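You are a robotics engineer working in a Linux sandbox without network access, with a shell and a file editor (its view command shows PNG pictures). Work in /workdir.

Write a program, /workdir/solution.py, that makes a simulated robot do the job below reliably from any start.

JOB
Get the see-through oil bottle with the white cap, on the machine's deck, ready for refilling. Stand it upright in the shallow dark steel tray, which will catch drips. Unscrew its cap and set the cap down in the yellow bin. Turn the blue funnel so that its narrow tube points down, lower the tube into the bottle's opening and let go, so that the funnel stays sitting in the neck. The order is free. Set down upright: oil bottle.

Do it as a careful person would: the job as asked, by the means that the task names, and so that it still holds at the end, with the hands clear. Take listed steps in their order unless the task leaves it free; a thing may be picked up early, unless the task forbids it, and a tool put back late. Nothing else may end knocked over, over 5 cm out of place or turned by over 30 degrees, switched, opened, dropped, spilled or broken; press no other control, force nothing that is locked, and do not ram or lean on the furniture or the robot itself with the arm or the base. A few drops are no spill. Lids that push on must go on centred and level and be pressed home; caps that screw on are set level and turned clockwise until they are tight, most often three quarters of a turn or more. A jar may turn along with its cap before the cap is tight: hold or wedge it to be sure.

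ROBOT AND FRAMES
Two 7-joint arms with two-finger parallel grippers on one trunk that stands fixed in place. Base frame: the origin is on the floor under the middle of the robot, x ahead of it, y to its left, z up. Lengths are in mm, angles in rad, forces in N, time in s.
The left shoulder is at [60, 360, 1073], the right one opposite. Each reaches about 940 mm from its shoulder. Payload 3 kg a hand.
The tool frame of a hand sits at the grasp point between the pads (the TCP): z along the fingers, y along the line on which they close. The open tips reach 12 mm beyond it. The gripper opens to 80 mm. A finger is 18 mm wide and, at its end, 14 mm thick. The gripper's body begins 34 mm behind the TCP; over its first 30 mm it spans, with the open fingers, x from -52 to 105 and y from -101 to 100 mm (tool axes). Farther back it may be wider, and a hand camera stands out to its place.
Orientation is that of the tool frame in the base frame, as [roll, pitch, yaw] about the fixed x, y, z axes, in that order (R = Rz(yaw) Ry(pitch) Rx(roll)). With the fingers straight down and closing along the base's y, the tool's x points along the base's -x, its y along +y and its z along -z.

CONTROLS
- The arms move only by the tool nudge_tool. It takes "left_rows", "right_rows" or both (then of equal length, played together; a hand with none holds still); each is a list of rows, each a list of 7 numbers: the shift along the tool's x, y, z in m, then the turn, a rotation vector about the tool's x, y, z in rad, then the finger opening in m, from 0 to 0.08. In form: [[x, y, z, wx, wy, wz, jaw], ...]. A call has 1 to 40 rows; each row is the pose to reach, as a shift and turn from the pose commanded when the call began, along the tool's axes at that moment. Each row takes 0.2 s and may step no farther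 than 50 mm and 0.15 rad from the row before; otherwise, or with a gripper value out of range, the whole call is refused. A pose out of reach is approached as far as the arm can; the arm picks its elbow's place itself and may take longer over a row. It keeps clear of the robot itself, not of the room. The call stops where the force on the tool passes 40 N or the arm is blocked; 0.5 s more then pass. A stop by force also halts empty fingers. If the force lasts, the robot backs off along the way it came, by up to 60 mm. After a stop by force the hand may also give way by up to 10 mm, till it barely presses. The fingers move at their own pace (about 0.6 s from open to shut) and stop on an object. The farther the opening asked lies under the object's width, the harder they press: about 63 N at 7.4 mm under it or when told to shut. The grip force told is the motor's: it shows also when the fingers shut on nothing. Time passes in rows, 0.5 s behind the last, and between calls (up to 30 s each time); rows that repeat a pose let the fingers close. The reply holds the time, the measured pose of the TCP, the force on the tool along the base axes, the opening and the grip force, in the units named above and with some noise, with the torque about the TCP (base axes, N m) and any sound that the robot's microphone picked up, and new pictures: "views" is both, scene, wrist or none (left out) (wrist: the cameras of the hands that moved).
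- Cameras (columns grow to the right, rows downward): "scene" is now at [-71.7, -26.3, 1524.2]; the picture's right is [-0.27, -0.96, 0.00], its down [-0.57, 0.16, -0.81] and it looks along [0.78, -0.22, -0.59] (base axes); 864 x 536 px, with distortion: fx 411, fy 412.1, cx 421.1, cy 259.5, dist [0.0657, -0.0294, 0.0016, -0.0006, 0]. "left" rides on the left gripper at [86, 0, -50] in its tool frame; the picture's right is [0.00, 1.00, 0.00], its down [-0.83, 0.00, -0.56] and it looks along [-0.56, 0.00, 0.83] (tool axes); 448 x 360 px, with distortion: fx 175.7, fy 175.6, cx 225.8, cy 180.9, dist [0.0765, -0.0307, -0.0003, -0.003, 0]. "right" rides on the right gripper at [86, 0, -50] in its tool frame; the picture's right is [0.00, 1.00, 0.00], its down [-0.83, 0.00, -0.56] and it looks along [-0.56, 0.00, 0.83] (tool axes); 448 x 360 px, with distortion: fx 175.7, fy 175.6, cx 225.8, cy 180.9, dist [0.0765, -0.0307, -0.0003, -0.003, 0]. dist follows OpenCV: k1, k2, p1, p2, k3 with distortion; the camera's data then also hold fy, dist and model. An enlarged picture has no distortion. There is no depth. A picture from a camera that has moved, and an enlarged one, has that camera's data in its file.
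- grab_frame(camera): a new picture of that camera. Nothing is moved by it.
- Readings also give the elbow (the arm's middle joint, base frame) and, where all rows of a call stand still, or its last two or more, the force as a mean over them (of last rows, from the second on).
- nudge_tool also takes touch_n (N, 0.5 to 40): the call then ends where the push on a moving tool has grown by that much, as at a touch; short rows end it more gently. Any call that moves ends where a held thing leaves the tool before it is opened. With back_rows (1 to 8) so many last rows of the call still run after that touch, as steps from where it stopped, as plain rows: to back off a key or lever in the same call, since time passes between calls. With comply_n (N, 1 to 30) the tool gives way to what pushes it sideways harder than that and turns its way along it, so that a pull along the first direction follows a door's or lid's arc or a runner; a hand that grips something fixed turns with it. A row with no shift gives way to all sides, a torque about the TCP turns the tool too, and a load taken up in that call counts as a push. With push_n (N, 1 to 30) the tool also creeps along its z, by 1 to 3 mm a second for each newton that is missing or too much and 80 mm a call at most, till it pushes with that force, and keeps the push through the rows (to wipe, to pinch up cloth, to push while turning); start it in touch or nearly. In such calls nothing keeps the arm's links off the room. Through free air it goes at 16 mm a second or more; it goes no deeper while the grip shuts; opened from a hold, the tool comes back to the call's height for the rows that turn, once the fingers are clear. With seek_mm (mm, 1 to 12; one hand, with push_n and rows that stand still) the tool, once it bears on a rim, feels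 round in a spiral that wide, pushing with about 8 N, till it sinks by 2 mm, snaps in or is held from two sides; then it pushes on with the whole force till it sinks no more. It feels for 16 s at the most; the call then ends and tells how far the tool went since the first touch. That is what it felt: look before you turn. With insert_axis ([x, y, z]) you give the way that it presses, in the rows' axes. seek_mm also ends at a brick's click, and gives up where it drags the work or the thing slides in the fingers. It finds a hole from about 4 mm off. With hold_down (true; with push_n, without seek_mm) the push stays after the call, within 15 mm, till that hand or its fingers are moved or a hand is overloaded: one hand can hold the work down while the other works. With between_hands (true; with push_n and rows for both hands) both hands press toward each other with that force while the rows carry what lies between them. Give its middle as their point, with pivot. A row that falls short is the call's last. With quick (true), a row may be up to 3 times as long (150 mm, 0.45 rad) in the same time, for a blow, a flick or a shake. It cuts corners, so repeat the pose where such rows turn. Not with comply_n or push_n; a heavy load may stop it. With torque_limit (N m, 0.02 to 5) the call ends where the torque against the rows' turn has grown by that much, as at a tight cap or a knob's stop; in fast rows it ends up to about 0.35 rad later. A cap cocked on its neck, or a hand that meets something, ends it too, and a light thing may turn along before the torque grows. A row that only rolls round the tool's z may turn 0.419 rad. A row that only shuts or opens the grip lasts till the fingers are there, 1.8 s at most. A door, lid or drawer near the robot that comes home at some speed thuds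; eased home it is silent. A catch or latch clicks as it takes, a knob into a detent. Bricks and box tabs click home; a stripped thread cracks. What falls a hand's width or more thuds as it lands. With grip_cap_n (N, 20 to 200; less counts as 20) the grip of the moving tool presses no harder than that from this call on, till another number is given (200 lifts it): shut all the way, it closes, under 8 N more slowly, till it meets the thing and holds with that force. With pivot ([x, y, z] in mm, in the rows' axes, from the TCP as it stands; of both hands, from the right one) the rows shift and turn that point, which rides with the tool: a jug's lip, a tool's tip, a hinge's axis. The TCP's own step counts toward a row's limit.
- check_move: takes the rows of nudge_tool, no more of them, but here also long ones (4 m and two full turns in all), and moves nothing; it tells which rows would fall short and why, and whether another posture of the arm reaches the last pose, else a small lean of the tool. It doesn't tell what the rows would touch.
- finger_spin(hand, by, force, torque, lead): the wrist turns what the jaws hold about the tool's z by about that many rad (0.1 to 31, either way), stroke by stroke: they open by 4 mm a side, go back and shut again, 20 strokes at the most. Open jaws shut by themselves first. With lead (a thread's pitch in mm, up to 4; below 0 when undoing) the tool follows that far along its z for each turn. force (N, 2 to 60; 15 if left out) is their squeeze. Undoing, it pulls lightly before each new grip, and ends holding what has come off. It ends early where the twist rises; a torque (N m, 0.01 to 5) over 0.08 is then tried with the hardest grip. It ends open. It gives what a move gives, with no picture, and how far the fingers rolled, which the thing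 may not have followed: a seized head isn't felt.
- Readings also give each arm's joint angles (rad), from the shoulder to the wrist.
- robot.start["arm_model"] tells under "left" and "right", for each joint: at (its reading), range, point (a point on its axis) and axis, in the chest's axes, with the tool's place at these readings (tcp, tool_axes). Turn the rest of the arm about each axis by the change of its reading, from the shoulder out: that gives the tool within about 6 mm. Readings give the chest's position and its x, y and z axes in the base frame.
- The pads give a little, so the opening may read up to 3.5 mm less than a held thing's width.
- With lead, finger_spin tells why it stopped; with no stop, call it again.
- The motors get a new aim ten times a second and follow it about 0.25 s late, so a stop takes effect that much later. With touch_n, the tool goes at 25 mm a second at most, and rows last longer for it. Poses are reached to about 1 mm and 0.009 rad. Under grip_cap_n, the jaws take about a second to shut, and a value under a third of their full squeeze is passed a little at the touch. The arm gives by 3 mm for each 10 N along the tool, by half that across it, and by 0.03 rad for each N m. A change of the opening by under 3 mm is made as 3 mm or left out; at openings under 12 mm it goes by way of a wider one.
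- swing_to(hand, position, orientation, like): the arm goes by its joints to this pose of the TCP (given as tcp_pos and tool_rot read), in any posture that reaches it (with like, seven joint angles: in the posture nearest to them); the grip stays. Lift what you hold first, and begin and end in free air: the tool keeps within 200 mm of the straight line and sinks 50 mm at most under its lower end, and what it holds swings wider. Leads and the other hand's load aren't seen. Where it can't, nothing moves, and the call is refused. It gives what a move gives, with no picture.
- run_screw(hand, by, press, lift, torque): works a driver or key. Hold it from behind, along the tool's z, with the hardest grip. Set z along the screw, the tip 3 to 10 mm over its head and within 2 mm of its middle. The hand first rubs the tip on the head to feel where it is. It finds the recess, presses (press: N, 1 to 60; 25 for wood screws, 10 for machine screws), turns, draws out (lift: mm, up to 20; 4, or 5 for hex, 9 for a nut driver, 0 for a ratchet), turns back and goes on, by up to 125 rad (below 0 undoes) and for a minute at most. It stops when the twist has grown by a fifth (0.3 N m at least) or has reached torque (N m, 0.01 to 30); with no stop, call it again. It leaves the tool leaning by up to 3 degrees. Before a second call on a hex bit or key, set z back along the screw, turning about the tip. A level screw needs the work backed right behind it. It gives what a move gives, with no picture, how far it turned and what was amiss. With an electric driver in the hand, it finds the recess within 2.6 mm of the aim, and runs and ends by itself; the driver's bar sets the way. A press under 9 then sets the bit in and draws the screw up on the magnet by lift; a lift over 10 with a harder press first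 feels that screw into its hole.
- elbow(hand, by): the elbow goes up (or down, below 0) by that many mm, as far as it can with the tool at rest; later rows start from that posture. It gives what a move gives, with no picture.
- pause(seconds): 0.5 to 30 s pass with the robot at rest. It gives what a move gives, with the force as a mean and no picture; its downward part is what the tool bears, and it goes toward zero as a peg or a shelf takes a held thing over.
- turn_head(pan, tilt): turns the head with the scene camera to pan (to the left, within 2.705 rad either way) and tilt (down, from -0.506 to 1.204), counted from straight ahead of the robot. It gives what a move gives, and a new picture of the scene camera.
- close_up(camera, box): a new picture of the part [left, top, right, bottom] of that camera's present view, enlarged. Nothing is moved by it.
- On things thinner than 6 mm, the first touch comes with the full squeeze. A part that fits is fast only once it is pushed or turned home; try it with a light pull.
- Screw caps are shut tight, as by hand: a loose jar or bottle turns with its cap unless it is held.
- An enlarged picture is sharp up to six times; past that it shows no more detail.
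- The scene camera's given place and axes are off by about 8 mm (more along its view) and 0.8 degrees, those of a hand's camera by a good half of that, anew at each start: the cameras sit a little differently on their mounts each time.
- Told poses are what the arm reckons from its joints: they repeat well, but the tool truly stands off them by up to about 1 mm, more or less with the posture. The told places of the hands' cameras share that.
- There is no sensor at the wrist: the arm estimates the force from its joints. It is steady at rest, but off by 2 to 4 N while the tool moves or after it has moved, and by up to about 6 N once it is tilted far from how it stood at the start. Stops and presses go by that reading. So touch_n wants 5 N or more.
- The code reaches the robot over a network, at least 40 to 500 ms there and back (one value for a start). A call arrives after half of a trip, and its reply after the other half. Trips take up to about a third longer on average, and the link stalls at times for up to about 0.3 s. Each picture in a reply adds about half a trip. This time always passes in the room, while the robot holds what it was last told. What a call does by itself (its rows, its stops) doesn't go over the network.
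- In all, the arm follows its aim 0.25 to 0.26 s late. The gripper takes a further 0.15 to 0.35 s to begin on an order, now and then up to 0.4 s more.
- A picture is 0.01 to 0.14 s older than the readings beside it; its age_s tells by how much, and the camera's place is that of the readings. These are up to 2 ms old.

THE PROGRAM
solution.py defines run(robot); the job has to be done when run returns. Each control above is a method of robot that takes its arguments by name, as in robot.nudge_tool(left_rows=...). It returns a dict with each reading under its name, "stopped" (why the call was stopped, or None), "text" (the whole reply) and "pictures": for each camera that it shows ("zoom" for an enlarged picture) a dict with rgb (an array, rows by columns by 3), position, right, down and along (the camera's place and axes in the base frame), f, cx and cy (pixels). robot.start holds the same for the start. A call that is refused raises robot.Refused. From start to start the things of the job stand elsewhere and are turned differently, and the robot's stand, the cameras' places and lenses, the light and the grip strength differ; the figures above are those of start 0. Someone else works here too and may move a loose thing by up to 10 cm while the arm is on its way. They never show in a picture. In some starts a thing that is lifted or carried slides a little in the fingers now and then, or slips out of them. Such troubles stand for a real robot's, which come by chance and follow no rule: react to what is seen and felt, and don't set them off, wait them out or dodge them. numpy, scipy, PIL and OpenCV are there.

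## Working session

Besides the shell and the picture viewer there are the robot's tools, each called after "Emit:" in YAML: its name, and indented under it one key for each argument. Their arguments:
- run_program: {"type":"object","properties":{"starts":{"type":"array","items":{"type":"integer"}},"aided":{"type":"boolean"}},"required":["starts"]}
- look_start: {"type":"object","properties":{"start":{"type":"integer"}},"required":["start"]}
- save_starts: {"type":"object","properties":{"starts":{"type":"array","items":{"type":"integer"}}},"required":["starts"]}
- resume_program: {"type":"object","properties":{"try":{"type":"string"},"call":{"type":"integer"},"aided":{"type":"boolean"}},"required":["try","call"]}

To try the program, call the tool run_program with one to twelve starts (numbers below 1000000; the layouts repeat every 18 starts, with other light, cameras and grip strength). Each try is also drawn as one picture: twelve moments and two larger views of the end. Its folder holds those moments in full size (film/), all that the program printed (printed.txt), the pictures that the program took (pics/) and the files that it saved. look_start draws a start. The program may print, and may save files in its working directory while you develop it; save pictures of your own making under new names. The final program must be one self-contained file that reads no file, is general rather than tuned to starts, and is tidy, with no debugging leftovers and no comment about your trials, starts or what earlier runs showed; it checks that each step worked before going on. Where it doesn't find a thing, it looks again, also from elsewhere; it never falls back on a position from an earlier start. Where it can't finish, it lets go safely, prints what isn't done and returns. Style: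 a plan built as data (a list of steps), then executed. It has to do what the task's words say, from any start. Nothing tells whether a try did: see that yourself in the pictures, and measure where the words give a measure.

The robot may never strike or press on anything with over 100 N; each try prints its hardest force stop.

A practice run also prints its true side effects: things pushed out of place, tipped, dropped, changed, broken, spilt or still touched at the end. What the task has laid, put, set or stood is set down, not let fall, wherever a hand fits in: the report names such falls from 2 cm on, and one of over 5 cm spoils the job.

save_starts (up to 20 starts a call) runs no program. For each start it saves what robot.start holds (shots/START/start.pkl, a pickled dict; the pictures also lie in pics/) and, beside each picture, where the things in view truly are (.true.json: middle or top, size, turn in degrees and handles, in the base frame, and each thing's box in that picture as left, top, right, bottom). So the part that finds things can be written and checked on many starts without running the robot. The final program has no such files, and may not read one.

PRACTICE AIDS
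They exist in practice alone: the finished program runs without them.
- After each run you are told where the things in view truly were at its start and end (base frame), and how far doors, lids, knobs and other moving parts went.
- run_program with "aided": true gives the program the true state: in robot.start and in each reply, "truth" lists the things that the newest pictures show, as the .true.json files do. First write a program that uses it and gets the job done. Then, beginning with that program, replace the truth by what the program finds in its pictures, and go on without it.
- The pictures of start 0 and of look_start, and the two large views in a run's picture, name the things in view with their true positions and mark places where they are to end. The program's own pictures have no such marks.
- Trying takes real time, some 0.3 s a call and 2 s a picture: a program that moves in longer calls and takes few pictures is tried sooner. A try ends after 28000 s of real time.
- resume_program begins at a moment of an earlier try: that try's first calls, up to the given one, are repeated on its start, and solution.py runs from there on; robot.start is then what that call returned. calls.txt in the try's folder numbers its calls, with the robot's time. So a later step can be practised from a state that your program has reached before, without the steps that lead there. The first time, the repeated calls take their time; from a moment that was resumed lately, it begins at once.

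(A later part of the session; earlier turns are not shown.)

```bash
cd /workdir && cat src/d1_engine.py src/d2_sight.py
```

```text
# ---------------------------------------------------------------- pictures

YELLOW, BLUE, WHITE = np.array([(0.4, 0.4, -0.8), (-0.9, -0.1, 1.0), (-0.1, 0.0, 0.8)])
TINTS = {"machine": YELLOW, "bin": YELLOW, "funnel": BLUE, "cap": WHITE, "fingers": -YELLOW}
CAMERA_PLAY = 1.8       # how far a camera may stand off its known place


def lathe(*outlines):
    return [rings(outline, 40) for outline in outlines]


def rounded(length, width, height):
    """Points round a level rectangle with rounded corners."""
    circle = rings([(8, height)], 20) @ yawed(9)
    return circle + np.sign(circle) * [length / 2 - 8, width / 2 - 8, 0]


def fingers(jaw, margin=0.0):
    """The convex parts of both fingers in the tool frame, grown by a margin."""
    parts = []
    for corners, side in product(FINGER_PIECES, (1, -1)):
        corners = corners + margin * np.sign(corners - corners.mean(0)) + [jaw / 2, 0]
        parts.append(np.array([(x, side * y, z) for x in (-6.4 - margin, 11 + margin) for y, z in corners]))
    return parts


# What the things look like: convex parts, each given by its corners.
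FINGER_PIECES = np.array([[(-0.7, 7.6), (12.8, 7.6), (-0.7, -6.9), (12.8, -6.9)],
                          [(6.4, -6.9), (13.9, -6.9), (15.9, -25), (23.8, -23)],
                          [(10, -25), (23.8, -23), (9.3, -40), (24, -40)]])
PALM = block((-15, 12), (-90, 90), (-50, -34), pitch=30)
OPEN_BOTTLE = lathe([(32, 0), (36.3, 4), (36.3, 106), (35.7, 118), (31, 130), (13.4, 170)],
                    [(14, 160), (14, NECK_HEIGHT)], [(17, 180.7), (17, 182.3)])
TAB = np.array([(x, side * y, z) for x, y in ((55, 13), (72, 11), (77.5, 6)) for side in (1, -1) for z in (0, 2)])
LOOKS = {
    "machine": [np.array(list(product([0], (-HOUSING_WIDTH / 2, HOUSING_WIDTH / 2), (HOUSING_LOW, HOUSING_HIGH))))],
    "tray": [rounded(198, 297, 38)],
    "bin": [np.vstack([rounded(197, 159, 0), rounded(201, 163, 90)]),
            np.vstack([rounded(206, 166, 95), rounded(206, 166, 100)])],
    "funnel": lathe([(57, 0), (57.8, 6.5), (8, 73.4)], [(8.6, 66), (6, 125)]),
    "cap": lathe(CAP),
    "bottle": OPEN_BOTTLE + lathe(CAP + [0.2, CAP_HEIGHT + 0.6]),
}
TOPPLED = {"bottle": (36, 90), "funnel": (53, 113), "cap": (17, 90)}    # the origin's height, and the tilt


def contrast(name, inner, outer):
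    """How well two colours fit the inside and outside of a thing's outline, from 0 to 1."""
    change = (inner - outer) / (30 + (inner + outer).mean(-1, keepdims=True) / 2)
    if name in TINTS:
        return np.tanh(np.maximum(change @ TINTS[name], 0) / 0.25)
    stressed = 4 * change - 3 * change.mean(-1, keepdims=True)    # hue counts for more than brightness
    return np.tanh(np.linalg.norm(stressed, axis=-1) / 0.45)


class Picture:
    """A picture and its camera's pose. Blinds are convex things that block the view."""

    def __init__(self, raw, camera, blinds=()):
        self.camera = camera
        self.f = np.array([raw["f"], raw.get("fy", raw["f"])])
        self.centre = np.array([raw["cx"], raw["cy"]]) - 0.5
        self.dist = raw.get("dist", np.zeros(5))
        self.rgb = cv2.GaussianBlur(raw["rgb"].astype(np.float32), (0, 0), 0.8)
        self.size = np.array(self.rgb.shape[1::-1])
        self.clear = np.zeros(self.rgb.shape[:2], np.float32)
        self.clear[3:-3, 3:-3] = 1
        for corners in blinds:
            cv2.fillConvexPoly(self.clear, cv2.convexHull(self.pixels(corners).round().astype(np.int32)), 0)

    def rays(self, points):
        local = (points - self.camera.p) @ self.camera.R
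        return local[..., :2] / np.maximum(local[..., 2:], 5)

    def pixels(self, points):
        rays = self.rays(points)
        k1, k2, p1, p2, k3 = self.dist
        near = np.clip(rays, -1.4, 1.4)
        square = np.minimum((near ** 2).sum(-1, keepdims=True), 2.6)
        bend = square * (k1 + square * (k2 + square * k3)) + 2 * (near * [p2, p1]).sum(-1, keepdims=True)
        return self.centre + self.f * (rays + near * bend + square * [p2, p1])

    def scale(self, point):
        """Pixels to the millimetre at a point."""
        return self.f[0] / max(40.0, (point - self.camera.p) @ self.camera.z)

    @staticmethod
    def sample(image, pixels):
        grid = np.atleast_3d(pixels.T).T.astype(np.float32) if pixels.ndim < 3 else pixels.astype(np.float32)
        values = cv2.remap(image, grid.reshape(-1, pixels.shape[-2], 2), None, cv2.INTER_LINEAR,
                           borderMode=cv2.BORDER_REPLICATE)
        return values.reshape(pixels.shape[:-1] + image.shape[2:])

    def shows(self, points):
        """The share of the points that are in view."""
        return float(self.sample(self.clear, self.pixels(points)).mean())

    def outline(self, parts, pose, spacing=4.0):
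        """Points on a thing's outline, in its own frame, and their outward normals in the picture."""
        hulls, points, normals = [], [], []
        for part in parts:
            flat = self.rays(pose(part)) * self.f
            order = cv2.convexHull(flat.astype(np.float32), returnPoints=False)[:, 0]
            corners, sides = part[order], np.roll(flat[order], -1, 0) - flat[order]
            lengths = np.linalg.norm(sides, axis=1) + 1e-9
            outward = sides[:, ::-1] * [1, -1] / lengths[:, None]
            hulls.append((outward, (outward * flat[order]).sum(1)))
            ends = np.cumsum(np.minimum(lengths, 600))
            marks = np.arange(0.5, ends[-1], spacing)
            k = np.searchsorted(ends, marks)
            share = ((ends[k] - marks) / np.minimum(lengths[k], 600))[:, None]
            points.append(corners[k] * share + np.roll(corners, -1, 0)[k] * (1 - share))
            normals.append(outward[k])
        points, normals = np.vstack(points), np.vstack(normals)
        beyond = self.rays(pose(points)) * self.f + 0.5 * normals
        free = np.all([(beyond @ outward.T > offsets).any(1) for outward, offsets in hulls], axis=0)
        return points[free], normals[free]

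    def match(self, name, pixels, normals, span):
        """The contrast across an outline at each of its points, and which of them are in view."""
        along = normals[..., ::-1] * [1, -1]
        inner, outer, before, after = (self.sample(self.rgb, pixels + span * way)
                                       for way in (-normals, normals, -along, along))
        askew = np.linalg.norm(before - after, axis=-1) / (np.linalg.norm(inner - outer, axis=-1) + 1e-3)
        seen = self.sample(self.clear, pixels)
        return contrast(name, inner, outer) * np.clip(1.5 * (1 - askew), 0, 1) * seen, seen

    def edges(self, name, pixels, normals, reach):
        """How far out along each normal the best edge lies, and how strong it is."""
        offsets = np.linspace(-reach, reach, 2 * math.ceil(reach) + 1)
        line = pixels[:, None] + offsets[:, None] * normals[:, None]
        strength, _ = self.match(name, line, normals[:, None], 1.2)
        rise = np.arctanh(np.minimum(strength, 0.9999999))
        best = (rise * np.exp(-0.7 * (offsets / reach) ** 2)).argmax(1)
        rows, inside = np.arange(len(best)), np.clip(best, 1, len(offsets) - 2)
        before, peak, after = (rise[rows, inside + k] for k in (-1, 0, 1))
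        fine = np.clip((after - before) / np.maximum(2 * (2 * peak - before - after), 1e-6), -1, 1)
        return offsets[inside] + fine * (offsets[1] - offsets[0]), strength[rows, best] * (best == inside)


def nudged(pose, change):
    return Pose(pose.p + change[:3], turn(change[3:]) @ pose.R)


def fit(pictures, name, parts, guess, freedom, doubt):
    """Lay a thing's outline on the edges in the pictures; give the share that fits, and the pose.

    freedom holds the spread allowed to each shift and turn; doubt is how far off the guess may be.
    As cameras never quite agree, each may also shift a little, and its picture slide by a pixel or so.
    """
    freedom, state = np.array(freedom, float), np.zeros(6 + 5 * len(pictures))
    play = CAMERA_PLAY if len(pictures) > 1 else 0.0
    for narrowing in (1, 1, 0.6, 0.35, 0.2, 0.1, 0, 0):
        columns, in_view = [], 0
        for k, picture in enumerate(pictures):
            shift, slide = np.split(np.arange(6, 11) + 5 * k, [3])
            pose = nudged(guess, state[:6] * freedom).shifted(state[shift] * play)
            points, normals = picture.outline(parts, pose)
            if len(points) < 3:
                continue
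            pixels, scale = picture.pixels(pose(points)), picture.scale(pose(points).mean(0))
            reach = max(3.0, 2 * scale, narrowing * doubt * scale)
            offsets, strength = picture.edges(name, pixels + state[slide], normals, reach)
            moves = [picture.pixels(nudged(pose, 0.001 * change)(points)) - pixels for change in np.eye(6)]
            slopes = (np.array(moves) * normals).sum(-1).T * 1000
            J = np.zeros((len(points), len(state)))
            J[:, :6], J[:, shift], J[:, slide] = slopes * freedom, slopes[:, :3] * play, normals
            columns.append((J, offsets, strength, np.full(len(points), reach)))
            in_view += picture.sample(picture.clear, pixels).sum()
        if in_view < 8:
            return 0.0, pose
        J, errors, weights, reaches = map(np.concatenate, zip(*columns))
        step = np.zeros(len(state))
        for _ in range(5):
            trust = weights / (1 + (3 * (errors - J @ step) / reaches) ** 2) ** 2 / 4
            step = np.linalg.solve(J.T @ (trust[:, None] * J) + np.eye(len(state)), J.T @ (trust * errors) - state)
        state = state + step
    fitting = np.minimum(1, weights / 0.4) * (abs(errors - J @ step) < reaches / 2)
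    pose = nudged(guess, state[:6] * freedom)
    shown = max(picture.shows(pose(np.vstack(parts))) for picture in pictures)
    return float(fitting.sum() / (in_view + 3)) * min(1, 3 * shown), pose


def best_fit(pictures, name, parts, guesses, freedom, doubt):
    return max((fit(pictures, name, parts, guess, freedom, doubt) for guess in guesses), key=lambda found: found[0])


def with_tab(pictures, funnel):
    """The funnel's pose, turned so that its x axis points to the tab if that is in view."""
    best = 0.5, funnel
    for picture, yaw in product(pictures, range(0, 360, 3)):
        pose = funnel @ Pose([0, 0, 0], yawed(yaw))
        points, normals = picture.outline([TAB, LOOKS["funnel"][0]], pose, 2.0)
        on_tab = points[:, 0] > 62
        if on_tab.sum() > 3:
            span = max(1.2, 3 * picture.scale(pose.p))
            strength, _ = picture.match("funnel", picture.pixels(pose(points[on_tab])), normals[on_tab], span)
            best = max(best, (strength.sum() / (on_tab.sum() + 3), pose), key=lambda entry: entry[0])
    return best[1]


def scan(picture, name, parts, rests, low, high, step):
    """The likeliest poses of a thing between two corners of the deck, given how it may rest."""
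    tile = np.array(list(product(np.arange(-4, 5) * step, np.arange(-4, 5) * step, [0])))
    counts = np.ceil((np.subtract(high, low)) / (9 * step)).astype(int)
    middles = [(a + b) / 2 + (np.arange(n) - (n - 1) / 2) * 9 * step for a, b, n in zip(low, high, counts)]
    corners, found = np.vstack(parts), []
    for x, y in product(*middles):
        best = (0.0, None)
        for rest in rests:
            pose = rest.shifted([x, y, 0])
            if not picture.shows(pose(corners)):
                continue
            points, normals = picture.outline(parts, pose, 7.0)
            if len(points) > 5:
                span = max(1.2, 0.7 * step * picture.scale(pose(points).mean(0)))
                strength, seen = picture.match(name, picture.pixels(pose(points) + tile[:, None]), normals, span)
                scores = strength.sum(1) / (seen.sum(1) + 0.3 * (1 - seen).sum(1) + 3)
                if scores.max() > best[0]:
                    best = scores.max(), pose.shifted(tile[scores.argmax()])
        if best[1]:
            found.append(best)
    return [pose for _, pose in sorted(found, key=lambda entry: -entry[0])]


LOOSE = [10] * 3 + [0.15] * 3    # the freedom of a thing that does not rest on the deck


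def resting_poses(name, toppled=False):
    """The ways in which a thing may rest on the deck."""
    if toppled:
        height, tilt = TOPPLED[name]
        lying = turn([0, math.radians(tilt), 0])
        return [Pose([0, 0, DECK + height], yawed(yaw) @ lying) for yaw in range(0, 360, 12)]
    yaws = range(0, 180, 6) if name in BOXES else [0]
    return [Pose([0, 0, DECK + (CAP[1, 1] if name == "cap" else 0)], yawed(yaw)) for yaw in yaws]


def singly(pictures):
    return [[picture] for picture in pictures if len(pictures) > 1]


class Sight:
    """Finds things with the hand cameras and keeps their poses up to date."""

    LIKELY, SURE = 0.6, 0.8     # shares of an outline that must fit

    def __init__(self, link, things):
        self.link, self.things = link, things
        self.looks = dict(LOOKS)
        self.doubted = set()    # things that may not be where they were last
        self.sharpest = {}      # for each thing, its best sighting since it last moved: the sharpness and the pose

    def knows(self, name):
        return name in self.things and name not in self.doubted

    def picture(self, arm):
        raw = self.link.call("grab_frame", camera=arm.side)["pictures"][arm.side]
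        blinds = [*fingers(arm.width, 1.5), PALM + [3, 0, 1]]
        if arm.load == "cap":
            blinds.append(arm.inhand(rings(CAP * 1.2)))
        return Picture(raw, arm.pose @ arm.mount, [arm.pose(part) for part in blinds])

    def calibrate(self, arm):
        """Find how the camera sits on the hand, from the shut fingers in front of the housing."""
        arm.grip(0)
        pixels = Picture(self.link.robot.start["pictures"][arm.side], arm.mount).pixels(np.vstack(fingers(0)[:4]))
        box = [*(pixels.min(0) - 20), *(pixels.max(0) + [20, 0])]
        raw = self.link.call("close_up", camera=arm.side, box=[int(edge) for edge in box])["pictures"]["zoom"]
        arm.grip(80)
        parts = [arm.mount.inverse()(part) for part in (*fingers(0), PALM)]
        guesses = [Pose([x, y, 0]) for x, y in product((-5, 0, 5), repeat=2)]
        share, pose = best_fit([Picture(raw, Pose([0, 0, 0]))], "fingers", parts, guesses, [4] * 3 + [0.006] * 3, 5)
        if share > self.LIKELY:
            arm.mount = arm.mount @ pose.inverse()
        return share > self.LIKELY

    def settled(self, name, pose):
        """The pose of an upright thing, put on the deck or on the floor of the box that it is in."""
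        boxed = name in OUTLINES and any(outside_box(box, self.things[box].inverse()(pose.p)) < 0
                                         for box in BOXES if box in self.things)
        return pose.raised(resting_poses(name)[0].p[2] + BOX_FLOOR * boxed - pose.p[2])

    def refine(self, pictures, name, guess, doubt=12):
        """Fit a thing that rests on the deck."""
        if name == "machine":
            freedom = [30, 30, 0, 0, 0, 0]
        elif upright(guess):
            guess, freedom = self.settled(name, guess), [20, 20, 0.7, 0, 0, 0.2 * (name in BOXES)]
        else:
            freedom = [20, 20, 10, 0.2, 0.2, 0.3]
        return fit(pictures, name, self.looks[name], guess, freedom, doubt / 2 if name == "cap" else doubt)

    def search(self, pictures, name, low, high, toppled=False):
        """Fits of a thing between two corners of the deck."""
        rests, step = resting_poses(name, toppled), 4 if name == "cap" else 8
        return [self.refine(pictures, name, guess) for picture in pictures
                for guess in scan(picture, name, self.looks[name], rests, low, high, step)[:5]]

    def accept(self, pictures, name, fits):
        """Take the best fit as the thing's pose, if it is good enough."""
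        share, pose = max(fits, key=lambda found: found[0], default=(0, None))
        if share <= self.LIKELY:
            return False
        if name == "funnel" and pose.p[2] < DECK + 70:
            pose = with_tab(pictures, pose)
        sharpness = min(share, 1) ** 3 * max(picture.scale(pose.p) for picture in pictures)
        former, kept = self.sharpest.get(name, (0, None))
        if not (kept is self.things.get(name) and former > 2 * sharpness and pose.distance(kept) < 6 and upright(pose)):
            self.things[name], self.sharpest[name] = pose, (sharpness, pose)
        self.doubted.discard(name)
        return True

    def find(self, pictures, name):
        """Look for a thing where it was last, and then all over the deck."""
        if name in self.things and self.check(pictures, name):
            return True
        corners = [(850, -480), (1150, -180)]
        if name != "machine":
            corners = self.things["machine"]([(DECK_EDGE_X, -380, 0), (RISER_X, 700, 0)])[:, :2]
        fits = self.search(pictures, name, *corners)
        if name == "funnel" and "bottle" in self.things:
            fits.append(fit(pictures, name, self.looks[name], in_neck(self.things["bottle"]), LOOSE, 10))
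        if name in TOPPLED and not any(share > self.SURE for share, _ in fits):
            fits += [(0.87 * share, pose) for share, pose in self.search(pictures, name, *corners, toppled=True)]
        return self.accept(pictures, name, fits)

    def check(self, pictures, name):
        """Look for a thing where it was last, and near there: in all pictures at once, else in one of them."""
        pose = self.things[name]
        share, found = max((self.refine(pictures, name, pose, doubt) for doubt in (4, 12)), key=lambda found: found[0])
        fits = [(share + 0.15 * (found.distance(pose) < 8), found)]
        if share < self.SURE:
            fits += self.search(pictures, name, pose.p[:2] - 130, pose.p[:2] + 130, not upright(pose))
        self.doubted.add(name)
        return self.accept(pictures, name, fits) or any(self.check(one, name) for one in singly(pictures))

    def find_in(self, pictures, name, box):
        """Look for a thing within a box."""
        middle, back = self.things[box].p[:2], self.things[box].inverse()
        for toppled in (False, True):
            fits = self.search(pictures, name, middle - 105, middle + 105, toppled)
            if self.accept(pictures, name, [found for found in fits if outside_box(box, back(found[1].p)) < -10]):
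                return True
        return False

    def track(self, pictures, name, tool):
        """Look for a thing that is off the deck and may have swung about a tool's pads."""
        inhand, fits = tool.inverse() @ self.things[name], []
        for swing in (0, 0.15, -0.15, 0.35, -0.35):
            guess = tool @ Pose([0, 0, 0], turn([0, swing, 0])) @ inhand
            fits.append(fit(pictures, name, self.looks[name], guess, LOOSE, 10))
            if fits[-1][0] > self.SURE:
                break
        return self.accept(pictures, name, fits) or any(self.track(one, name, tool) for one in singly(pictures))
```

```bash
cd /workdir && sed -n 1,330p src/e_job.py
```

```text
# ---------------------------------------------------------------- grasps
# Each generator yields grasps, the handiest first, with the poses that the hand must reach from there.

def handiest(arm, grasps, count):
    handy = Pose([0, 0, 0], pointing(arm.heading_to(grasps[0].p), 45))
    return sorted(grasps, key=lambda grasp: handy.angle(grasp) + max(0.0, grasp.z[2]))[:count]


def across(thing, height, spin, pitch, roll=180):
    """A grasp across the axis of a round thing."""
    return thing @ Pose([0, 0, height], pointing(spin, pitch, roll)).backed(2)


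def axis_grasps(arm, thing, height):
    pitches, rolls, count = ((45, 30, 15), [180], 30) if upright(thing) else ((45, 30, 15, 0, -15), (180, 0), 120)
    return handiest(arm, [across(thing, height, *angle) for angle in product(range(0, 360, 15), pitches, rolls)], count)


def top_grasps(arm, bottle):
    for grasp in axis_grasps(arm, bottle, TOP_GRIP):
        yield grasp, [arm.lifted(grasp, 1130), standing_tool(arm, grasp.inverse() @ bottle).raised(70).backed(-15)]


def body_grasps(arm, bottle):
    for heading in (-70, -60, -80, -50, -90):
        yield Pose(bottle([0, 0, 92]), pointing(heading, 3, 0)).backed(8), []


def toppled_grasps(arm, bottle):
    grasps = [across(bottle, 98, spin, *tilt).backed(6)
              for spin, tilt in product(range(0, 360, 10), ((0, 0), (15, 0), (15, 180)))]
    for grasp in sorted(grasps, key=lambda pose: pose.z[2])[:21]:
        yield grasp, [arm.lifted(grasp, 1050)]


def cap_grasps(arm, cap):
    headings = range(0, 360, 15) if upright(cap) else heading_of(cap.z) + np.arange(0, 360, 90)
    middle = cap.p + 8 * upright(cap) * UP
    grasps = [Pose(middle, pointing(*angle)) for angle in product(headings, (90, 75, 65, 50, 40), (180, 0))]
    for grasp in handiest(arm, grasps, 150):
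        yield grasp, [arm.lifted(grasp, 1000)]


def tube_grasps(arm, funnel):
    for grasp in axis_grasps(arm, funnel, 100 if upright(funnel) else 90):
        yield grasp, [arm.lifted(grasp, 1100)]


def rim_grasps(arm, funnel):
    """Grasps with the fingers astride the cone's wall, away from the tab."""
    grasps = []
    for around, flip in product(range(45, 316, 15), (-1, 1)):
        out = funnel.R @ yawed(around)[:, 0]
        inward = funnel.z * math.cos(CONE) - out * math.sin(CONE)
        grasps.append(Pose(funnel.p + 56 * out + 12 * inward, axes(inward, flip * np.cross(funnel.z, out))))
    for grasp in sorted(grasps, key=lambda pose: pose.z @ [-0.3, 0.8, 0.5])[:20]:
        seated = seated_tool(grasp.inverse() @ funnel, arm.things["bottle"])
        yield grasp, [seated.raised(90), seated]


def work_spot(arm):
    """Where in the tray an arm can best work on the bottle: near the middle, within reach, clear of the funnel."""
    tray, funnel = arm.things["tray"], arm.things.get("funnel")
    spots = tray(list(product(np.linspace(-45, 45, 7), np.linspace(-95, 95, 13), [BOX_FLOOR])))
    stretch = np.interp(np.linalg.norm((spots - arm.chain.shoulder)[:, :2], axis=1), (840, 890, 1200), (0, 250, 5000))
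    crowding = 2 * np.maximum(0, 90 - gaps("funnel", funnel, spots)) if funnel else 0
    return spots[(np.linalg.norm(spots - tray.p, axis=1) + stretch + crowding).argmin()]


def standing_tool(arm, inhand, aside=0):
    """The tool's pose with the bottle that it holds standing in the tray."""
    spot = work_spot(arm)
    return Pose(spot, yawed(arm.heading_to(spot) + aside - heading_of(inhand.R[2]))) @ inhand.inverse()


def seated_tool(inhand, bottle):
    """The left tool's pose with the funnel that it holds sitting in the bottle's neck."""
    funnel = in_neck(bottle)
    return Pose(funnel.p, yawed(-45 - heading_of(funnel.R @ inhand.R[2])) @ funnel.R) @ inhand.inverse()


def standoff(grasp):
    return grasp.backed(75).raised(20 * max(0.0, -grasp.z[2]))


# A way to take a thing: the grasps, the opening on the way in, and the widths that show a good hold.
Grip = namedtuple("Grip", "thing grasps jaw widths")
BOTTLE_BY_TOP = Grip("bottle", top_grasps, 56, (24, 37))
BOTTLE_BY_BODY = Grip("bottle", body_grasps, 80, (64, 76))
TOPPLED_BOTTLE = Grip("bottle", toppled_grasps, 80, (64, 76))
LOOSE_CAP = Grip("cap", cap_grasps, 52, (10, 37))
FUNNEL_BY_TUBE = Grip("funnel", tube_grasps, 44, (10, 21))
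FUNNEL_BY_RIM = Grip("funnel", rim_grasps, 36, (EMPTY_WIDTH, 8))


# ---------------------------------------------------------------- the job

# Where the hands go to look over the deck: the side, the tool's place, its heading and its pitch.
VIEWS = [("right", (690, -400, 1250), 0, 86), ("right", (690, -130, 1250), 0, 86), ("left", (690, 170, 1250), 0, 86),
         ("right", (800, -480, 1180), -20, 90), ("right", (790, -230, 1180), 20, 90), ("left", (790, 60, 1200), -20, 90),
         ("right", (620, -330, 1180), 0, 70), ("left", (620, 300, 1180), -30, 70)]

# Strokes that turn the cap, for near and far bottles: the pitch, and the first and last heading from straight ahead.
STROKES = [(45, -18, 36), (45, -21, 27), (38, -15, 21), (30, -9, 15), (20, -6, 18)]


class Job:
    """The steps of the job and the checks that go with them."""

    def __init__(self, robot):
        self.link = Link(robot)
        self.things = {}
        self.left, self.right = (Arm(self.link, side, self.things) for side in ("left", "right"))
        self.left.other, self.right.other = self.right, self.left
        self.arms = self.right, self.left
        self.sight = Sight(self.link, self.things)
        self.uncalibrated = list(self.arms)
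        self.tight = self.capped = True
        self.in_vain = []       # tool poses that were tried without success

    def holder(self, name):
        return next((arm for arm in self.arms if arm.load == name), None)

    def rests(self, name):
        return self.sight.knows(name) and not self.holder(name)

    def inside(self, name, box, margin):
        return (self.rests(name) and box in self.things
                and outside_box(box, self.things[box].inverse()(self.things[name].p)) < -margin)

    def untried(self, pose):
        return all(pose.distance(other) > 20 or pose.angle(other) > 0.2 for other in self.in_vain)

    def park(self, arm):
        """Take a hand out of the way; a load stays over the deck."""
        rest = Pose([560, -400 * arm.chain.inward, 1250], pointing(0, 80))
        if arm.load:
            arm.try_go(Pose([self.things["machine"].p[0] - 250, rest.p[1], 1230], arm.pose.R))
        elif not arm.try_go(rest):
            arm.unwind(rest)

    # ------------------------------------------------------------ looking

    def view(self, *arms):
        return [self.sight.picture(arm) for arm in arms]

    def survey(self, *names):
        """Find those of the things that are not known, from more and more places."""
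        missing, pictures = [name for name in names if not self.sight.knows(name)], []
        for count, (side, place, heading, pitch) in enumerate(VIEWS, 1):
            arm = getattr(self, side)
            if missing and arm.load in (None, "cap") and arm.try_go(Pose(place, pointing(heading, pitch))):
                pictures += self.view(arm)
                if "machine" in missing and self.sight.find(pictures[-1:], "machine"):
                    missing.remove("machine")
                if count >= 3 and "machine" not in missing:
                    missing = [name for name in missing if not self.sight.find(pictures[-3:], name)]
        if missing:
            raise Trouble("cannot find the " + " or the ".join(missing))

    def look(self, arm, name):
        """Bring a thing's pose up to date with a hand's camera; tell how far it was off."""
        before, holder = self.things[name], self.holder(name)
        if holder:
            seen = self.sight.track(self.view(*{arm, holder}), name, holder.pose)
            holder.hold(name)
        else:
            seen = self.sight.check(self.view(arm), name)
        if not seen:
            raise Trouble(f"the {name} is not to be seen")
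        after = self.things[name]
        return before.distance(after) + 150 * abs(np.cross(before.x, after.x)[2]) * (name in BOXES)

    def watch(self, arm, point, views):
        """Aim a hand's camera at a point, from the first distance, slope, heading and roll that it can."""
        for distance, slope, heading, roll in views:
            camera = Pose(point, pointing(heading, slope, roll) @ yawed(90)).backed(distance)
            path = arm.route(camera @ arm.mount.inverse())
            if path:
                arm.play(path)
                return True
        return False

    def calibrate(self):
        """Hold the fingers in front of the plain housing, to learn how the cameras sit."""
        self.park(self.left)
        self.survey("machine")
        places = {self.right: [(0, 0), (100, 0), (200, -15)], self.left: [(300, -30), (270, -25), (330, -35)]}
        for arm in list(self.uncalibrated):
            for aside, heading in places[arm]:
                R, camera = pointing(heading, 45), self.things["machine"]([-320, aside, 310])
                tool = Pose(np.minimum(camera, [670, np.inf, np.inf]) - R @ arm.mount.p, R)
                if arm.try_go(tool) and self.sight.calibrate(arm):
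                    self.uncalibrated.remove(arm)
                    break
            self.park(arm)
        self.sight.doubted.add("machine")

    def calibrated(self):
        return not self.uncalibrated

    # ------------------------------------------------------------ taking and leaving

    def choose(self, arm, grip):
        """The first grasp that the hand can get to and go on from, roomy ones before tight ones."""
        options = [option for option in grip.grasps(arm, self.things[grip.thing]) if self.untried(option[0])]
        ways_in = [through([standoff(grasp), grasp.backed(40), grasp], 15) for grasp, _ in options]
        rooms = [arm.clearance(way_in, jaw=grip.jaw, ignore=[grip.thing]) for way_in in ways_in]
        for least, slack in ((8, 0.3), (1, 0.1)):
            for (grasp, onward), room in zip(options, rooms):
                if room > least and arm.route(standoff(grasp), [grasp, *onward], gap=least + 5, slack=slack):
                    return grasp, onward
        return None

    def reach(self, arm, grip):
        """Bring the open fingers round a thing, looking on the way in case it has been moved."""
        def as_seen(grasp):
            self.look(arm, grip.thing)
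            grasps = [pose for pose, _ in grip.grasps(arm, self.things[grip.thing])]
            return min(grasps, key=lambda pose: grasp.distance(pose) + 200 * grasp.angle(pose))

        arm.jaw = grip.jaw
        for _ in range(4):
            choice = self.choose(arm, grip)
            if not choice:
                raise Trouble(f"the {arm.side} hand has no room to grip the {grip.thing}")
            planned, onward = choice
            self.in_vain.append(planned)
            arm.go(standoff(planned), [planned, *onward])
            grasp = as_seen(planned)
            if grasp.distance(planned) < 15 and grasp.angle(planned) < 0.2:
                arm.move(grasp.backed(40), step=12, touch=12)
                arm.feel(grasp, step=5, touch=9)
                if arm.pose.distance(as_seen(grasp)) < 6:
                    return
                arm.move(grasp.backed(40), standoff(grasp), step=10)
        raise Trouble(f"the {arm.side} hand cannot get to the {grip.thing}")

    def take(self, arm, grip):
        self.reach(arm, grip)
        if not grip.widths[0] < arm.grip(0) < grip.widths[1]:
            raise Trouble(f"the {arm.side} hand has missed the {grip.thing}")
        self.in_vain.pop()

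    def lift(self, arm, grip):
        self.take(arm, grip)
        arm.hold(grip.thing)
        arm.lift()

    def bring_near(self, grip):
        """Take a thing with either hand and set it down where the right hand gets at it."""
        arm = self.right if self.choose(self.right, grip) else self.left
        self.park(arm.other)
        self.lift(arm, grip)
        self.put_down(arm)
        self.park(arm)

    def pick_up(self, grip):
        """Get a thing into the right hand."""
        if self.right.load != grip.thing:
            if not self.choose(self.right, grip):
                self.bring_near(grip)
            self.lift(self.right, grip)

    def put_down(self, arm):
        """Set a hand's load down on a free part of the deck, in a way in which it can rest."""
        name, outline, opening = arm.load, arm.inhand(skin(arm.load)), np.clip(arm.width + 14, 48, 80)
        others = [(other, pose) for other, pose in self.things.items() if other not in ("machine", name)]
        spots = np.array(list(product(self.things["machine"].p[0] - [250, 190], range(-450, 51, 50), [DECK])))
        room = np.min([gaps(other, pose, spots).clip(max=120) for other, pose in others], axis=0)
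        taken = sum(outside_box(box, pose.inverse()(spots)) < 0 for box, pose in others if box in BOXES)
        turns = list(product((0, -30, 30, -60, 60), (45, 30, 60, 75, 90, 15, 0), (180, 0, 135, 225, 90, 270)))
        for spot in spots[np.argsort(0.1 * abs(spots[:, 1] + 100) - room + 200 * taken)[:5]]:
            for aside, pitch, roll in turns:
                R = pointing(arm.heading_to(spot) + aside, pitch, roll)
                tilt = math.degrees(math.acos(np.clip(R[2] @ arm.inhand.z, -1, 1)))
                points = outline @ R.T
                goal = Pose(spot - [*points.mean(0)[:2], points[:, 2].min()], R)
                if (any(low <= tilt <= high for low, high in RESTING_TILTS[name])
                        and arm.clearance([goal.raised(3)], jaw=opening) > 2 and arm.try_go(goal.raised(50), [goal])):
                    arm.set_down(goal, 12)
                    arm.release(opening)
                    arm.withdraw()
                    self.sight.doubted.add(name)
                    return self.survey(name)
        raise Trouble(f"there is no place to put the {name} down")

    # ------------------------------------------------------------ the bottle

    def go_over_tray(self):
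        """Take the bottle over the tray; tell how far the hand had to turn aside for that."""
        arm = self.right
        for aside in (0, -25, 25, -50, 50):
            goal = standing_tool(arm, arm.inhand, aside)
            if arm.try_go(goal.raised(55), [goal], step=25):
                return aside
        raise Trouble("the right hand cannot bring the bottle over the tray")

    def stand_bottle(self):
        arm = self.right
        self.park(self.left)
        if not arm.load and not upright(self.things["bottle"]):
            self.bring_near(TOPPLED_BOTTLE)
        self.pick_up(BOTTLE_BY_TOP)
        for _ in range(4):
            aside = self.go_over_tray()
            self.look(arm, "bottle")
            if self.look(self.left, "tray") < 12 and self.things["bottle"].z[2] > 0.995:
                break
        goal = standing_tool(arm, arm.inhand, aside)
        arm.move(goal.raised(55), step=15)
        arm.set_down(goal, 8)
        arm.release(46)
        self.look(arm, "bottle")
        arm.move(arm.pose.backed(40), step=10)

    def bottle_stands(self):
        """Whether it stands in the tray and, while the cap is tight, where both hands can work on it."""
        return (self.inside("bottle", "tray", 30) and upright(self.things["bottle"])
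                and not (self.tight and np.linalg.norm(self.things["bottle"].p - work_spot(self.right)) > 45))

    def cap_stroke(self):
        """Poses that swing the right hand anticlockwise round the cap, as far as it can."""
        arm, bottle = self.right, Pose(self.things["bottle"].p)
        for pitch, first, last in STROKES:
            headings = arm.heading_to(bottle.p) + np.arange(first, last + 1, 6)
            stroke = [across(bottle, TOP_GRIP, heading, pitch) for heading in headings]
            if (arm.clearance(stroke, jaw=46, ignore=["bottle"]) > -4
                    and arm.chain.follow(arm.joints, through([arm.pose, *stroke, stroke[-1].raised(28)]))):
                return stroke
```

```bash
cd /workdir && sed -n 330,620p src/e_job.py; cat src/z_log.py
```

```text
                return stroke
        raise Trouble("the right hand has no room to turn the cap")

    def cap_comes_off(self, tool):
        """Pull at the cap a little. If it lifts, draw it off the neck, which must take no force."""
        def gap():
            return self.right.pose.p[2] - self.left.pose.p[2]

        arm, before = self.right, gap()
        arm.play([tool.raised(7)] * 3, firm=True)
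        if gap() - before < 4.5:
            arm.play([tool], firm=True)
            return False
        if arm.move(tool.raised(28), step=3, touch=9, firm=True) or gap() - before < 23:
            arm.move(tool, step=5)
            raise Trouble("the bottle comes up with the cap")
        return True

    def turn_cap(self, stroke):
        """Turn the cap stroke by stroke till it comes off. Tell whether the hand has it, or finds the neck bare."""
        arm = self.right
        for _ in range(120 // (len(stroke) - 1)):
            width = arm.grip(0)
            if not self.tight and 22 < width <= 29:
                arm.grip(46)
                return False
            if not 29 < width < 37:
                raise Trouble("the right hand has missed the cap")
            self.tight = False
            arm.play(stroke[1:] + stroke[-1:], firm=True)
            if self.cap_comes_off(stroke[-1]):
                return True
            arm.grip(46)
            arm.move(*stroke[::-1])
        raise Trouble("the cap does not come off")

    def unscrew_cap(self):
        """The left hand holds the bottle while the right one takes the cap off."""
        left, right = self.left, self.right
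        bottle = Pose(self.things["bottle"].p)
        handy = across(bottle, TOP_GRIP, right.heading_to(bottle.p), 45)
        if right.pose.distance(handy) > 50 or right.pose.angle(handy) > 0.5:
            self.reach(right, BOTTLE_BY_TOP)
            right.move(right.pose.backed(40), step=10)
        self.take(left, BOTTLE_BY_BODY)
        self.look(right, "bottle")
        stroke = self.cap_stroke()
        right.jaw = 46
        right.move(stroke[0].backed(40), stroke[0], step=10)
        if self.turn_cap(stroke):
            self.things["cap"] = right.pose @ stroke[-1].inverse() @ self.things["bottle"].raised(CAP_HEIGHT + 2)
            right.hold("cap")
        self.capped = False
        self.sight.looks["bottle"] = OPEN_BOTTLE
        right.move(right.lifted(right.pose, 1130))
        left.grip(80)
        left.move(standoff(left.pose), step=10)
        self.look(left, "bottle")
        self.park(left)

    def cap_off(self):
        return not self.capped

    # ------------------------------------------------------------ the cap

    def bin_poses(self):
        """Tool poses in the bin's frame that bring the cap near its floor, the lowest first."""
        arm, box = self.right, self.things["bin"]
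        points = np.vstack([hand_points(40), hand_points(50)[len(GRIPPER_BODY):], arm.inhand(rings(CAP))])
        places = np.array(list(product(range(-72, 73, 6), range(-54, 55, 6), [0])), np.float32)
        face = self.things["machine"].p[0] + HOUSING_X
        ahead, found = arm.heading_to(box.p), []
        for aside, lean, dip in product(range(-105, 106, 15), range(-20, 51, 10), range(-30, 31, 10)):
            R = pointing(ahead + aside, 90 - lean) @ turn([math.radians(dip), 0, 0])
            near = places[arm.chain.spans(box(places + [0, 0, 130]), R)
                          & (box(places)[:, 0] + (points @ R[0]).max() < face - 10)]
            if len(near):
                R = box.R.T @ R
                local = (points @ R.T).astype(np.float32)
                local = local[local[:, 2] < 90]
                over_wall = abs(outside_box("bin", near[:, None] + local) + 3) < 8
                heights = (np.where(over_wall, BOXES["bin"][2] + 3, BOX_FLOOR + 3) - local[:, 2]).max(1)
                best = (heights + 0.01 * np.linalg.norm(near, axis=1)).argmin()
                pose = Pose(near[best] + heights[best] * UP, R)
                found.append((pose(arm.inhand.p)[2] + 0.02 * abs(aside), pose))
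        return [pose for _, pose in sorted(found, key=lambda entry: entry[0])]

    def go_over_bin(self):
        """Take the cap over the bin; give the poses, in the bin's frame, just above it and down in it."""
        arm, box = self.right, self.things["bin"]
        for low in self.bin_poses()[:80]:
            high = low.raised(115 - low(hand_points(40))[:, 2].min())
            way_in = [box @ high, box @ low]
            entry = arm.lifted(way_in[0], way_in[0].p[2] + 30)
            if self.untried(way_in[1]) and arm.clearance(way_in, ignore=["bin"]) > 6 and arm.route(entry, way_in, slack=0.1):
                self.in_vain.append(way_in[1])
                arm.go(entry, way_in)
                return high, low
        raise Trouble("the right hand cannot reach into the bin")

    def look_in_bin(self):
        """Tell whether the cap is to be seen from above the bin."""
        rolls = (180, 150, 210, 120, 240, 90, 270, 60, 300)
        for distance in (140, 200):
            views = product([distance], (90, 80, 70), (0, -45, 45), rolls)
            if self.watch(self.right, self.things["bin"].raised(100).p, views):
                pictures = self.view(self.right)
                if self.sight.check(pictures, "bin") and self.sight.find_in(pictures, "cap", "bin"):
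                    return True
        return False

    def bin_cap(self):
        arm = self.right
        if not self.sight.knows("cap") and self.look_in_bin():
            return
        self.survey("cap")
        self.pick_up(LOOSE_CAP)
        arm.carry_level(self.things["bin"].p, 1070)
        for _ in range(4):
            high, low = self.go_over_bin()
            box = self.things["bin"]
            if self.look(arm, "bin") < 8 and abs(heading_of(box.R.T @ self.things["bin"].x)) < 90:
                break
        else:
            raise Trouble("the bin is not where it seemed to be")
        entry, high, low = arm.pose, self.things["bin"] @ high, self.things["bin"] @ low
        arm.move(high)
        arm.set_down(low, 15, beyond=0)
        arm.release(arm.width + 14)
        arm.move(high, entry, step=15)
        self.sight.doubted.add("cap")
        self.look_in_bin()

    def cap_in_bin(self):
        return self.inside("cap", "bin", 10)

    # ------------------------------------------------------------ the funnel

    def offers(self):
        """Poses of the right hand that turn the funnel's mouth up, where the left can take it from above."""
        x = min(self.things["machine"].p[0] - 200, 780)
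        handy, inhand = Pose([0, 0, 0], pointing(60, 15, 0)), self.right.inhand
        for mouth, heading in (((x, -120, 1150), -120), ((x - 50, -150, 1200), -135),
                               ((x - 50, -60, 1230), -120), ((x, -200, 1130), -105)):
            tools = [Pose(mouth, pointing(heading, 30, spin)) @ inhand.inverse() for spin in range(0, 360, 15)]
            for tool in sorted(tools, key=handy.angle)[:14]:
                grasp, _ = next(rim_grasps(self.left, tool @ inhand))
                if grasp.z[2] < -0.3 and self.left.chain.spans(standoff(grasp).p, grasp.R):
                    yield tool

    def offer_funnel(self):
        """Hold the funnel out to the left hand, in a way in which that can take it."""
        offers = (pose for pose in self.offers() if self.untried(pose) and self.right.try_go(pose))
        for offer in islice(offers, 5):
            self.in_vain.append(offer)
            self.look(self.right, "funnel")
            if self.choose(self.left, FUNNEL_BY_RIM):
                return
        raise Trouble("the right hand cannot pass the funnel to the left")

    def turn_funnel(self):
        """Take the funnel by its tube, turn it over and pass it to the left hand."""
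        left, right = self.left, self.right
        if not right.load and not upright(self.things["funnel"]) and self.choose(left, FUNNEL_BY_RIM):
            return self.lift(left, FUNNEL_BY_RIM)
        self.pick_up(FUNNEL_BY_TUBE)
        self.offer_funnel()
        self.take(left, FUNNEL_BY_RIM)
        self.in_vain.clear()
        left.hold("funnel")
        right.release(44)
        right.move(right.pose.backed(70))

    def funnel_turned(self):
        return self.left.load == "funnel" or self.funnel_sits()

    def seat_funnel(self):
        """Line the tube up with the neck under both cameras, lower it by feel and let go."""
        left, right = self.left, self.right
        self.look(left, "funnel")
        seated = seated_tool(left.inhand, self.things["bottle"])
        if left.clearance([seated.raised(90)]) < 15:
            self.park(right)
        left.go(seated.raised(90), [seated])
        neck = self.things["bottle"].raised(NECK_HEIGHT).p
        self.watch(right, neck, product((260, 330), (30, 40), (60, 75, 45, 30), (0, 180)))
        for _ in range(5):
            pictures = self.view(left, right)
            if not (self.sight.check(pictures, "bottle") and self.sight.track(pictures, "funnel", left.pose)):
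                raise Trouble("the bottle and the funnel are not both to be seen")
            left.hold("funnel")
            seated = seated_tool(left.inhand, self.things["bottle"])
            if left.pose.distance(seated.raised(75)) < 2.5 and left.pose.angle(seated) < 0.03:
                break
            left.move(seated.raised(75), step=15)
        left.set_down(seated, 10)
        pads = left.pose
        left.release(60)
        left.move(pads.backed(70), step=10)
        if not self.sight.track(self.view(left, right), "funnel", pads):
            self.sight.doubted.add("funnel")

    def funnel_sits(self):
        if not (self.rests("funnel") and "bottle" in self.things):
            return False
        funnel, neck = self.things["funnel"], self.things["bottle"].raised(NECK_HEIGHT)
        return funnel.z[2] < -0.9 and np.linalg.norm(funnel([0, 0, FUNNEL_SEAT]) - neck.p) < 12

    # ------------------------------------------------------------ hands off

    def free_hands(self, keep=()):
        for arm in self.arms:
            if arm.load and arm.load not in keep:
                self.put_down(arm)

    def step_back(self):
        """Draw the hands back. Those that carry nothing open first."""
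        for arm in self.arms:
            if not arm.load:
                arm.release(min(80, max(44, arm.width + 14)))
                if arm.clearance([arm.pose]) < 25:
                    arm.withdraw()
        for arm in self.arms:
            self.park(arm)

    def hands_clear(self):
        return all(not arm.load and arm.clearance([arm.pose]) > 100 for arm in self.arms)


# ---------------------------------------------------------------- the plan

# A step's aim, what to do, the check that it is done, the things to be known, those that may be in hand,
# and the checks that have to hold before.
Step = namedtuple("Step", "aim do done needs holds after", defaults=((), (), ()))
PLAN = [
    Step("calibrate the hand cameras", Job.calibrate, Job.calibrated),
    Step("stand the bottle in the tray", Job.stand_bottle, Job.bottle_stands,
         ("machine", "tray", "bin", "bottle", "funnel"), ("bottle",)),
    Step("unscrew the cap", Job.unscrew_cap, Job.cap_off, ("bottle",), (), (Job.bottle_stands,)),
    Step("set the cap down in the bin", Job.bin_cap, Job.cap_in_bin, ("bin",), ("cap",), (Job.cap_off,)),
    Step("turn the funnel over", Job.turn_funnel, Job.funnel_turned,
         ("bottle", "funnel"), ("funnel",), (Job.bottle_stands, Job.cap_off)),
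    Step("seat the funnel in the neck", Job.seat_funnel, Job.funnel_sits,
         ("bottle",), ("funnel",), (Job.bottle_stands, Job.funnel_turned)),
    Step("clear the hands", Job.step_back, Job.hands_clear),
]
ATTEMPTS = 5


def attempt(job, step, count):
    """Try a step once. After trouble, draw back. Every other time, also empty the hands and look afresh."""
    try:
        note("== " + step.aim)
        job.survey(*step.needs)
        if not step.done(job):
            job.free_hands(keep=step.holds)
            step.do(job)
    except Trouble as trouble:
        print(f"While trying to {step.aim}: {trouble}.")
        note("TROUBLE", trouble)
        with suppress(Trouble):
            job.step_back()
            if count % 2 == 0:
                job.sight.doubted.update(name for name in step.needs if job.rests(name))
                job.free_hands()


def run(robot):
    """Work on the first step that is due and not done, till none is left or its attempts are used up."""
    job, attempts = Job(robot), Counter()
    while True:
        due = [step for step in PLAN if attempts[step] < ATTEMPTS and not step.done(job)
               and all(check(job) for check in step.after)]
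        if not due:
            break
        attempts[due[0]] += 1
        attempt(job, due[0], attempts[due[0]])
    undone = [step.aim for step in PLAN if not step.done(job)]
    print("Not done: " + "; ".join(undone) + "." if undone else "Done.")


import pickle as _pickle, time as _time
np.set_printoptions(precision=1,suppress=True,linewidth=200)
_NAMES={'bottle':'lube oil bottle','cap':'lube oil bottle cap','funnel':'funnel','tray':'purge tray','bin':'yellow regrind bin'}
_f=[None]
def note(*a):
    if _f[0] is None: _f[0]=open('log.txt','w')
    print(*a,file=_f[0],flush=True)
_call=Link.call
def _logged(s,control,**a):
    rep=_call(s,control,**a)
    s.n=getattr(s,'n',0)+1
    l=s.readings
    if control=='nudge_tool':
        h='left' if 'left_rows' in a else 'right'
        extra=[x for x in rep['text'].split('\n') if not x.startswith(('left_','right_','clock','chest','head pan','left joints allow','right joints allow'))]
        note(f"{s.n} {h[0]} t{l['clock']} n{len(a[h+'_rows'])} {l[h+'_tcp_pos']} F{l[h+'_contact_force']} w{l[h+'_gripper_width']}/{l[h+'_grasp_force']} q{np.round(l[h+'_joint angles'],2).tolist()}".replace(', ',' '),*( ['>>',*[e[:200] for e in extra]] if extra else []))
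    seen=s.__dict__.setdefault('seen',{})
    for t in rep.get('truth') or []:
        if 'tilt' in t:
            o=seen.get(t['name'])
            if o is None or np.linalg.norm(np.subtract(o['centre'],t['centre']))>2.5 or abs(o['tilt']-t['tilt'])>2:
                note('      *',t['name'],t['centre'],t['yaw'],t['tilt'])
            seen[t['name']]=t
    if control in('grab_frame','close_up'):
        last={k:v for k,v in l.items() if k not in('pictures','arm_model','text')}
        _pickle.dump({'pic':list(rep['pictures'].values())[0],'last':last},open(f"v{s.n:03d}_{a['camera']}{'_zoom'*(control=='close_up')}.pkl",'wb'))
    return rep
Link.call=_logged
_accept=Sight.accept
def _acc(s,pictures,name,fits):
    ok=_accept(s,pictures,name,fits); fits=sorted(fits,key=lambda f:-f[0]); t=s.link.seen.get(_NAMES.get(name)); err=''
    if fits:
        q,p=fits[0]; p=s.things[name] if ok else p
        second=max([a for a,b in fits if b.distance(p)>15],default=0); tilt=math.degrees(math.acos(np.clip(p.z[2],-1,1)))
        if t:
            c=p({'bottle':[0,0,99],'funnel':[10,0,62.5],'cap':[0,0,0],'tray':[0,0,20],'bin':[0,0,50]}[name])
            err=f"err {c-t['centre']} dtilt {tilt-t['tilt']:.1f}"+(' BAD' if ok and np.linalg.norm(c-t['centre'])>6 else '')
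        note(f"   {s.link.n} see {name} x{len(pictures)} {'ok' if ok else 'NO'} q{q:.2f}/{second:.2f} n{len(fits)} {p.p} tilt {tilt:.1f} yaw {heading_of(p.x):.0f} {err}")
    return ok
Sight.accept=_acc
_cal=Sight.calibrate
_bf=best_fit
def best_fit(*a):
    r=_bf(*a); note('   cal',round(r[0],2),r[1].p); return r
def _dump(job):
    _pickle.dump(dict(things={k:(v.p,v.R) for k,v in job.things.items()},capped=job.capped,arms={a.side:dict(mount=(a.mount.p,a.mount.R),load=a.load,inhand=a.inhand and (a.inhand.p,a.inhand.R),jaw=a.jaw) for a in (job.left,job.right)},readings={k:v for k,v in job.link.readings.items() if k!='truth'}),open(f"s{getattr(job.link,'n',0):03d}.pkl",'wb'))
_attempt=attempt
def attempt(job,step,count):
    _dump(job); t=_time.process_time(); _attempt(job,step,count); note('cpu',round(_time.process_time()-t,1))
_sb=Job.step_back
def _sb2(job):
    _dump(job); _sb(job)
Job.step_back=_sb2

import os as _os
def _queue():
    try:
        lines=open('/workdir/dev/queue.txt').read().split('\n'); open('/workdir/dev/queue.txt','w').write('\n'.join(lines[1:])); return lines[0].split()
    except OSError as e: return []
_prov=[]
_play=Arm.play
def _play2(s,path,touch=None,firm=False):
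    if _prov and s.load==_prov[0] and s.side[0]==_prov[1] and len(path)>=9 and not touch and not firm:
        name,_,x,y,h,tilt,yaw=_prov; _prov.clear(); x,y,h,tilt,yaw=map(float,(x,y,h,tilt,yaw))
        m=s.things['machine'].p[0]
        for sg,(dx,dy) in product((1,-1),((0,0),(0,-40),(0,40),(-40,0),(40,0),(0,-80),(0,80),(-60,-60),(60,60),(-80,0),(-80,60),(0,140))):
            R=turn(yawed(yaw)@[0,math.radians(sg*tilt),0])@s.pose.R; pts=s.inhand(skin(name))@R.T
            if s.try_go(Pose(np.array([m+x+dx,y+dy,DECK+h])-[*pts.mean(0)[:2],pts[:,2].min()],R)): break
        else: note('NO PROVOKE'); raise Trouble('x')
        note('PROVOKED DROP')
        s.link.call('nudge_tool',**{s.side+'_rows':[[0]*6+[(s.width+12)/1000]]*4+[[0,0,-0.02,0,0,0,0.06],[0,0,-0.04,0,0,0,0.06]]}); return _play(s,[s.pose]*4)
    return _play(s,path,touch,firm)
Arm.play=_play2
_run=run
def run(robot):
    _prov.extend(_queue()); note('provoke',_prov); _run(robot)

_shifts={}
def _wrap(fn,names):
    def f(job):
        for n in names:
            if n in _shifts:
                if _shifts[n][2]==99:
                    _shifts.pop(n); job.sight.doubted.update(('machine','tray','bin','bottle','funnel')); raise Trouble('DOUBT')
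                dx,dy,yaw=_shifts.pop(n); t=job.things[n]; job.things[n]=Pose(t.p+[dx,dy,0],yawed(yaw)@t.R); note('SHIFTED',n,dx,dy,yaw)
        return fn(job)
    return f
for _k,_n in ((1,('bottle','tray')),(3,('bin',)),(4,('funnel',))):
    PLAN[_k]=PLAN[_k]._replace(do=_wrap(PLAN[_k].do,_n))
def run(robot):
    q=_queue(); note('provoke',q)
    if q and q[0]=='shift':
        for k in range(1,len(q),4): _shifts[q[k]]=tuple(map(float,q[k+1:k+4]))
    else: _prov.extend(q)
    _run(robot)

_bc=PLAN[3].do
def _bc2(job):
    _bc(job)
    if 'recap' in _shifts:
        _shifts.pop('recap'); job.capped=True; job.sight.looks['bottle']=LOOKS['bottle']; del job.things['cap']; note('RECAP')
PLAN[3]=PLAN[3]._replace(do=_bc2)
```

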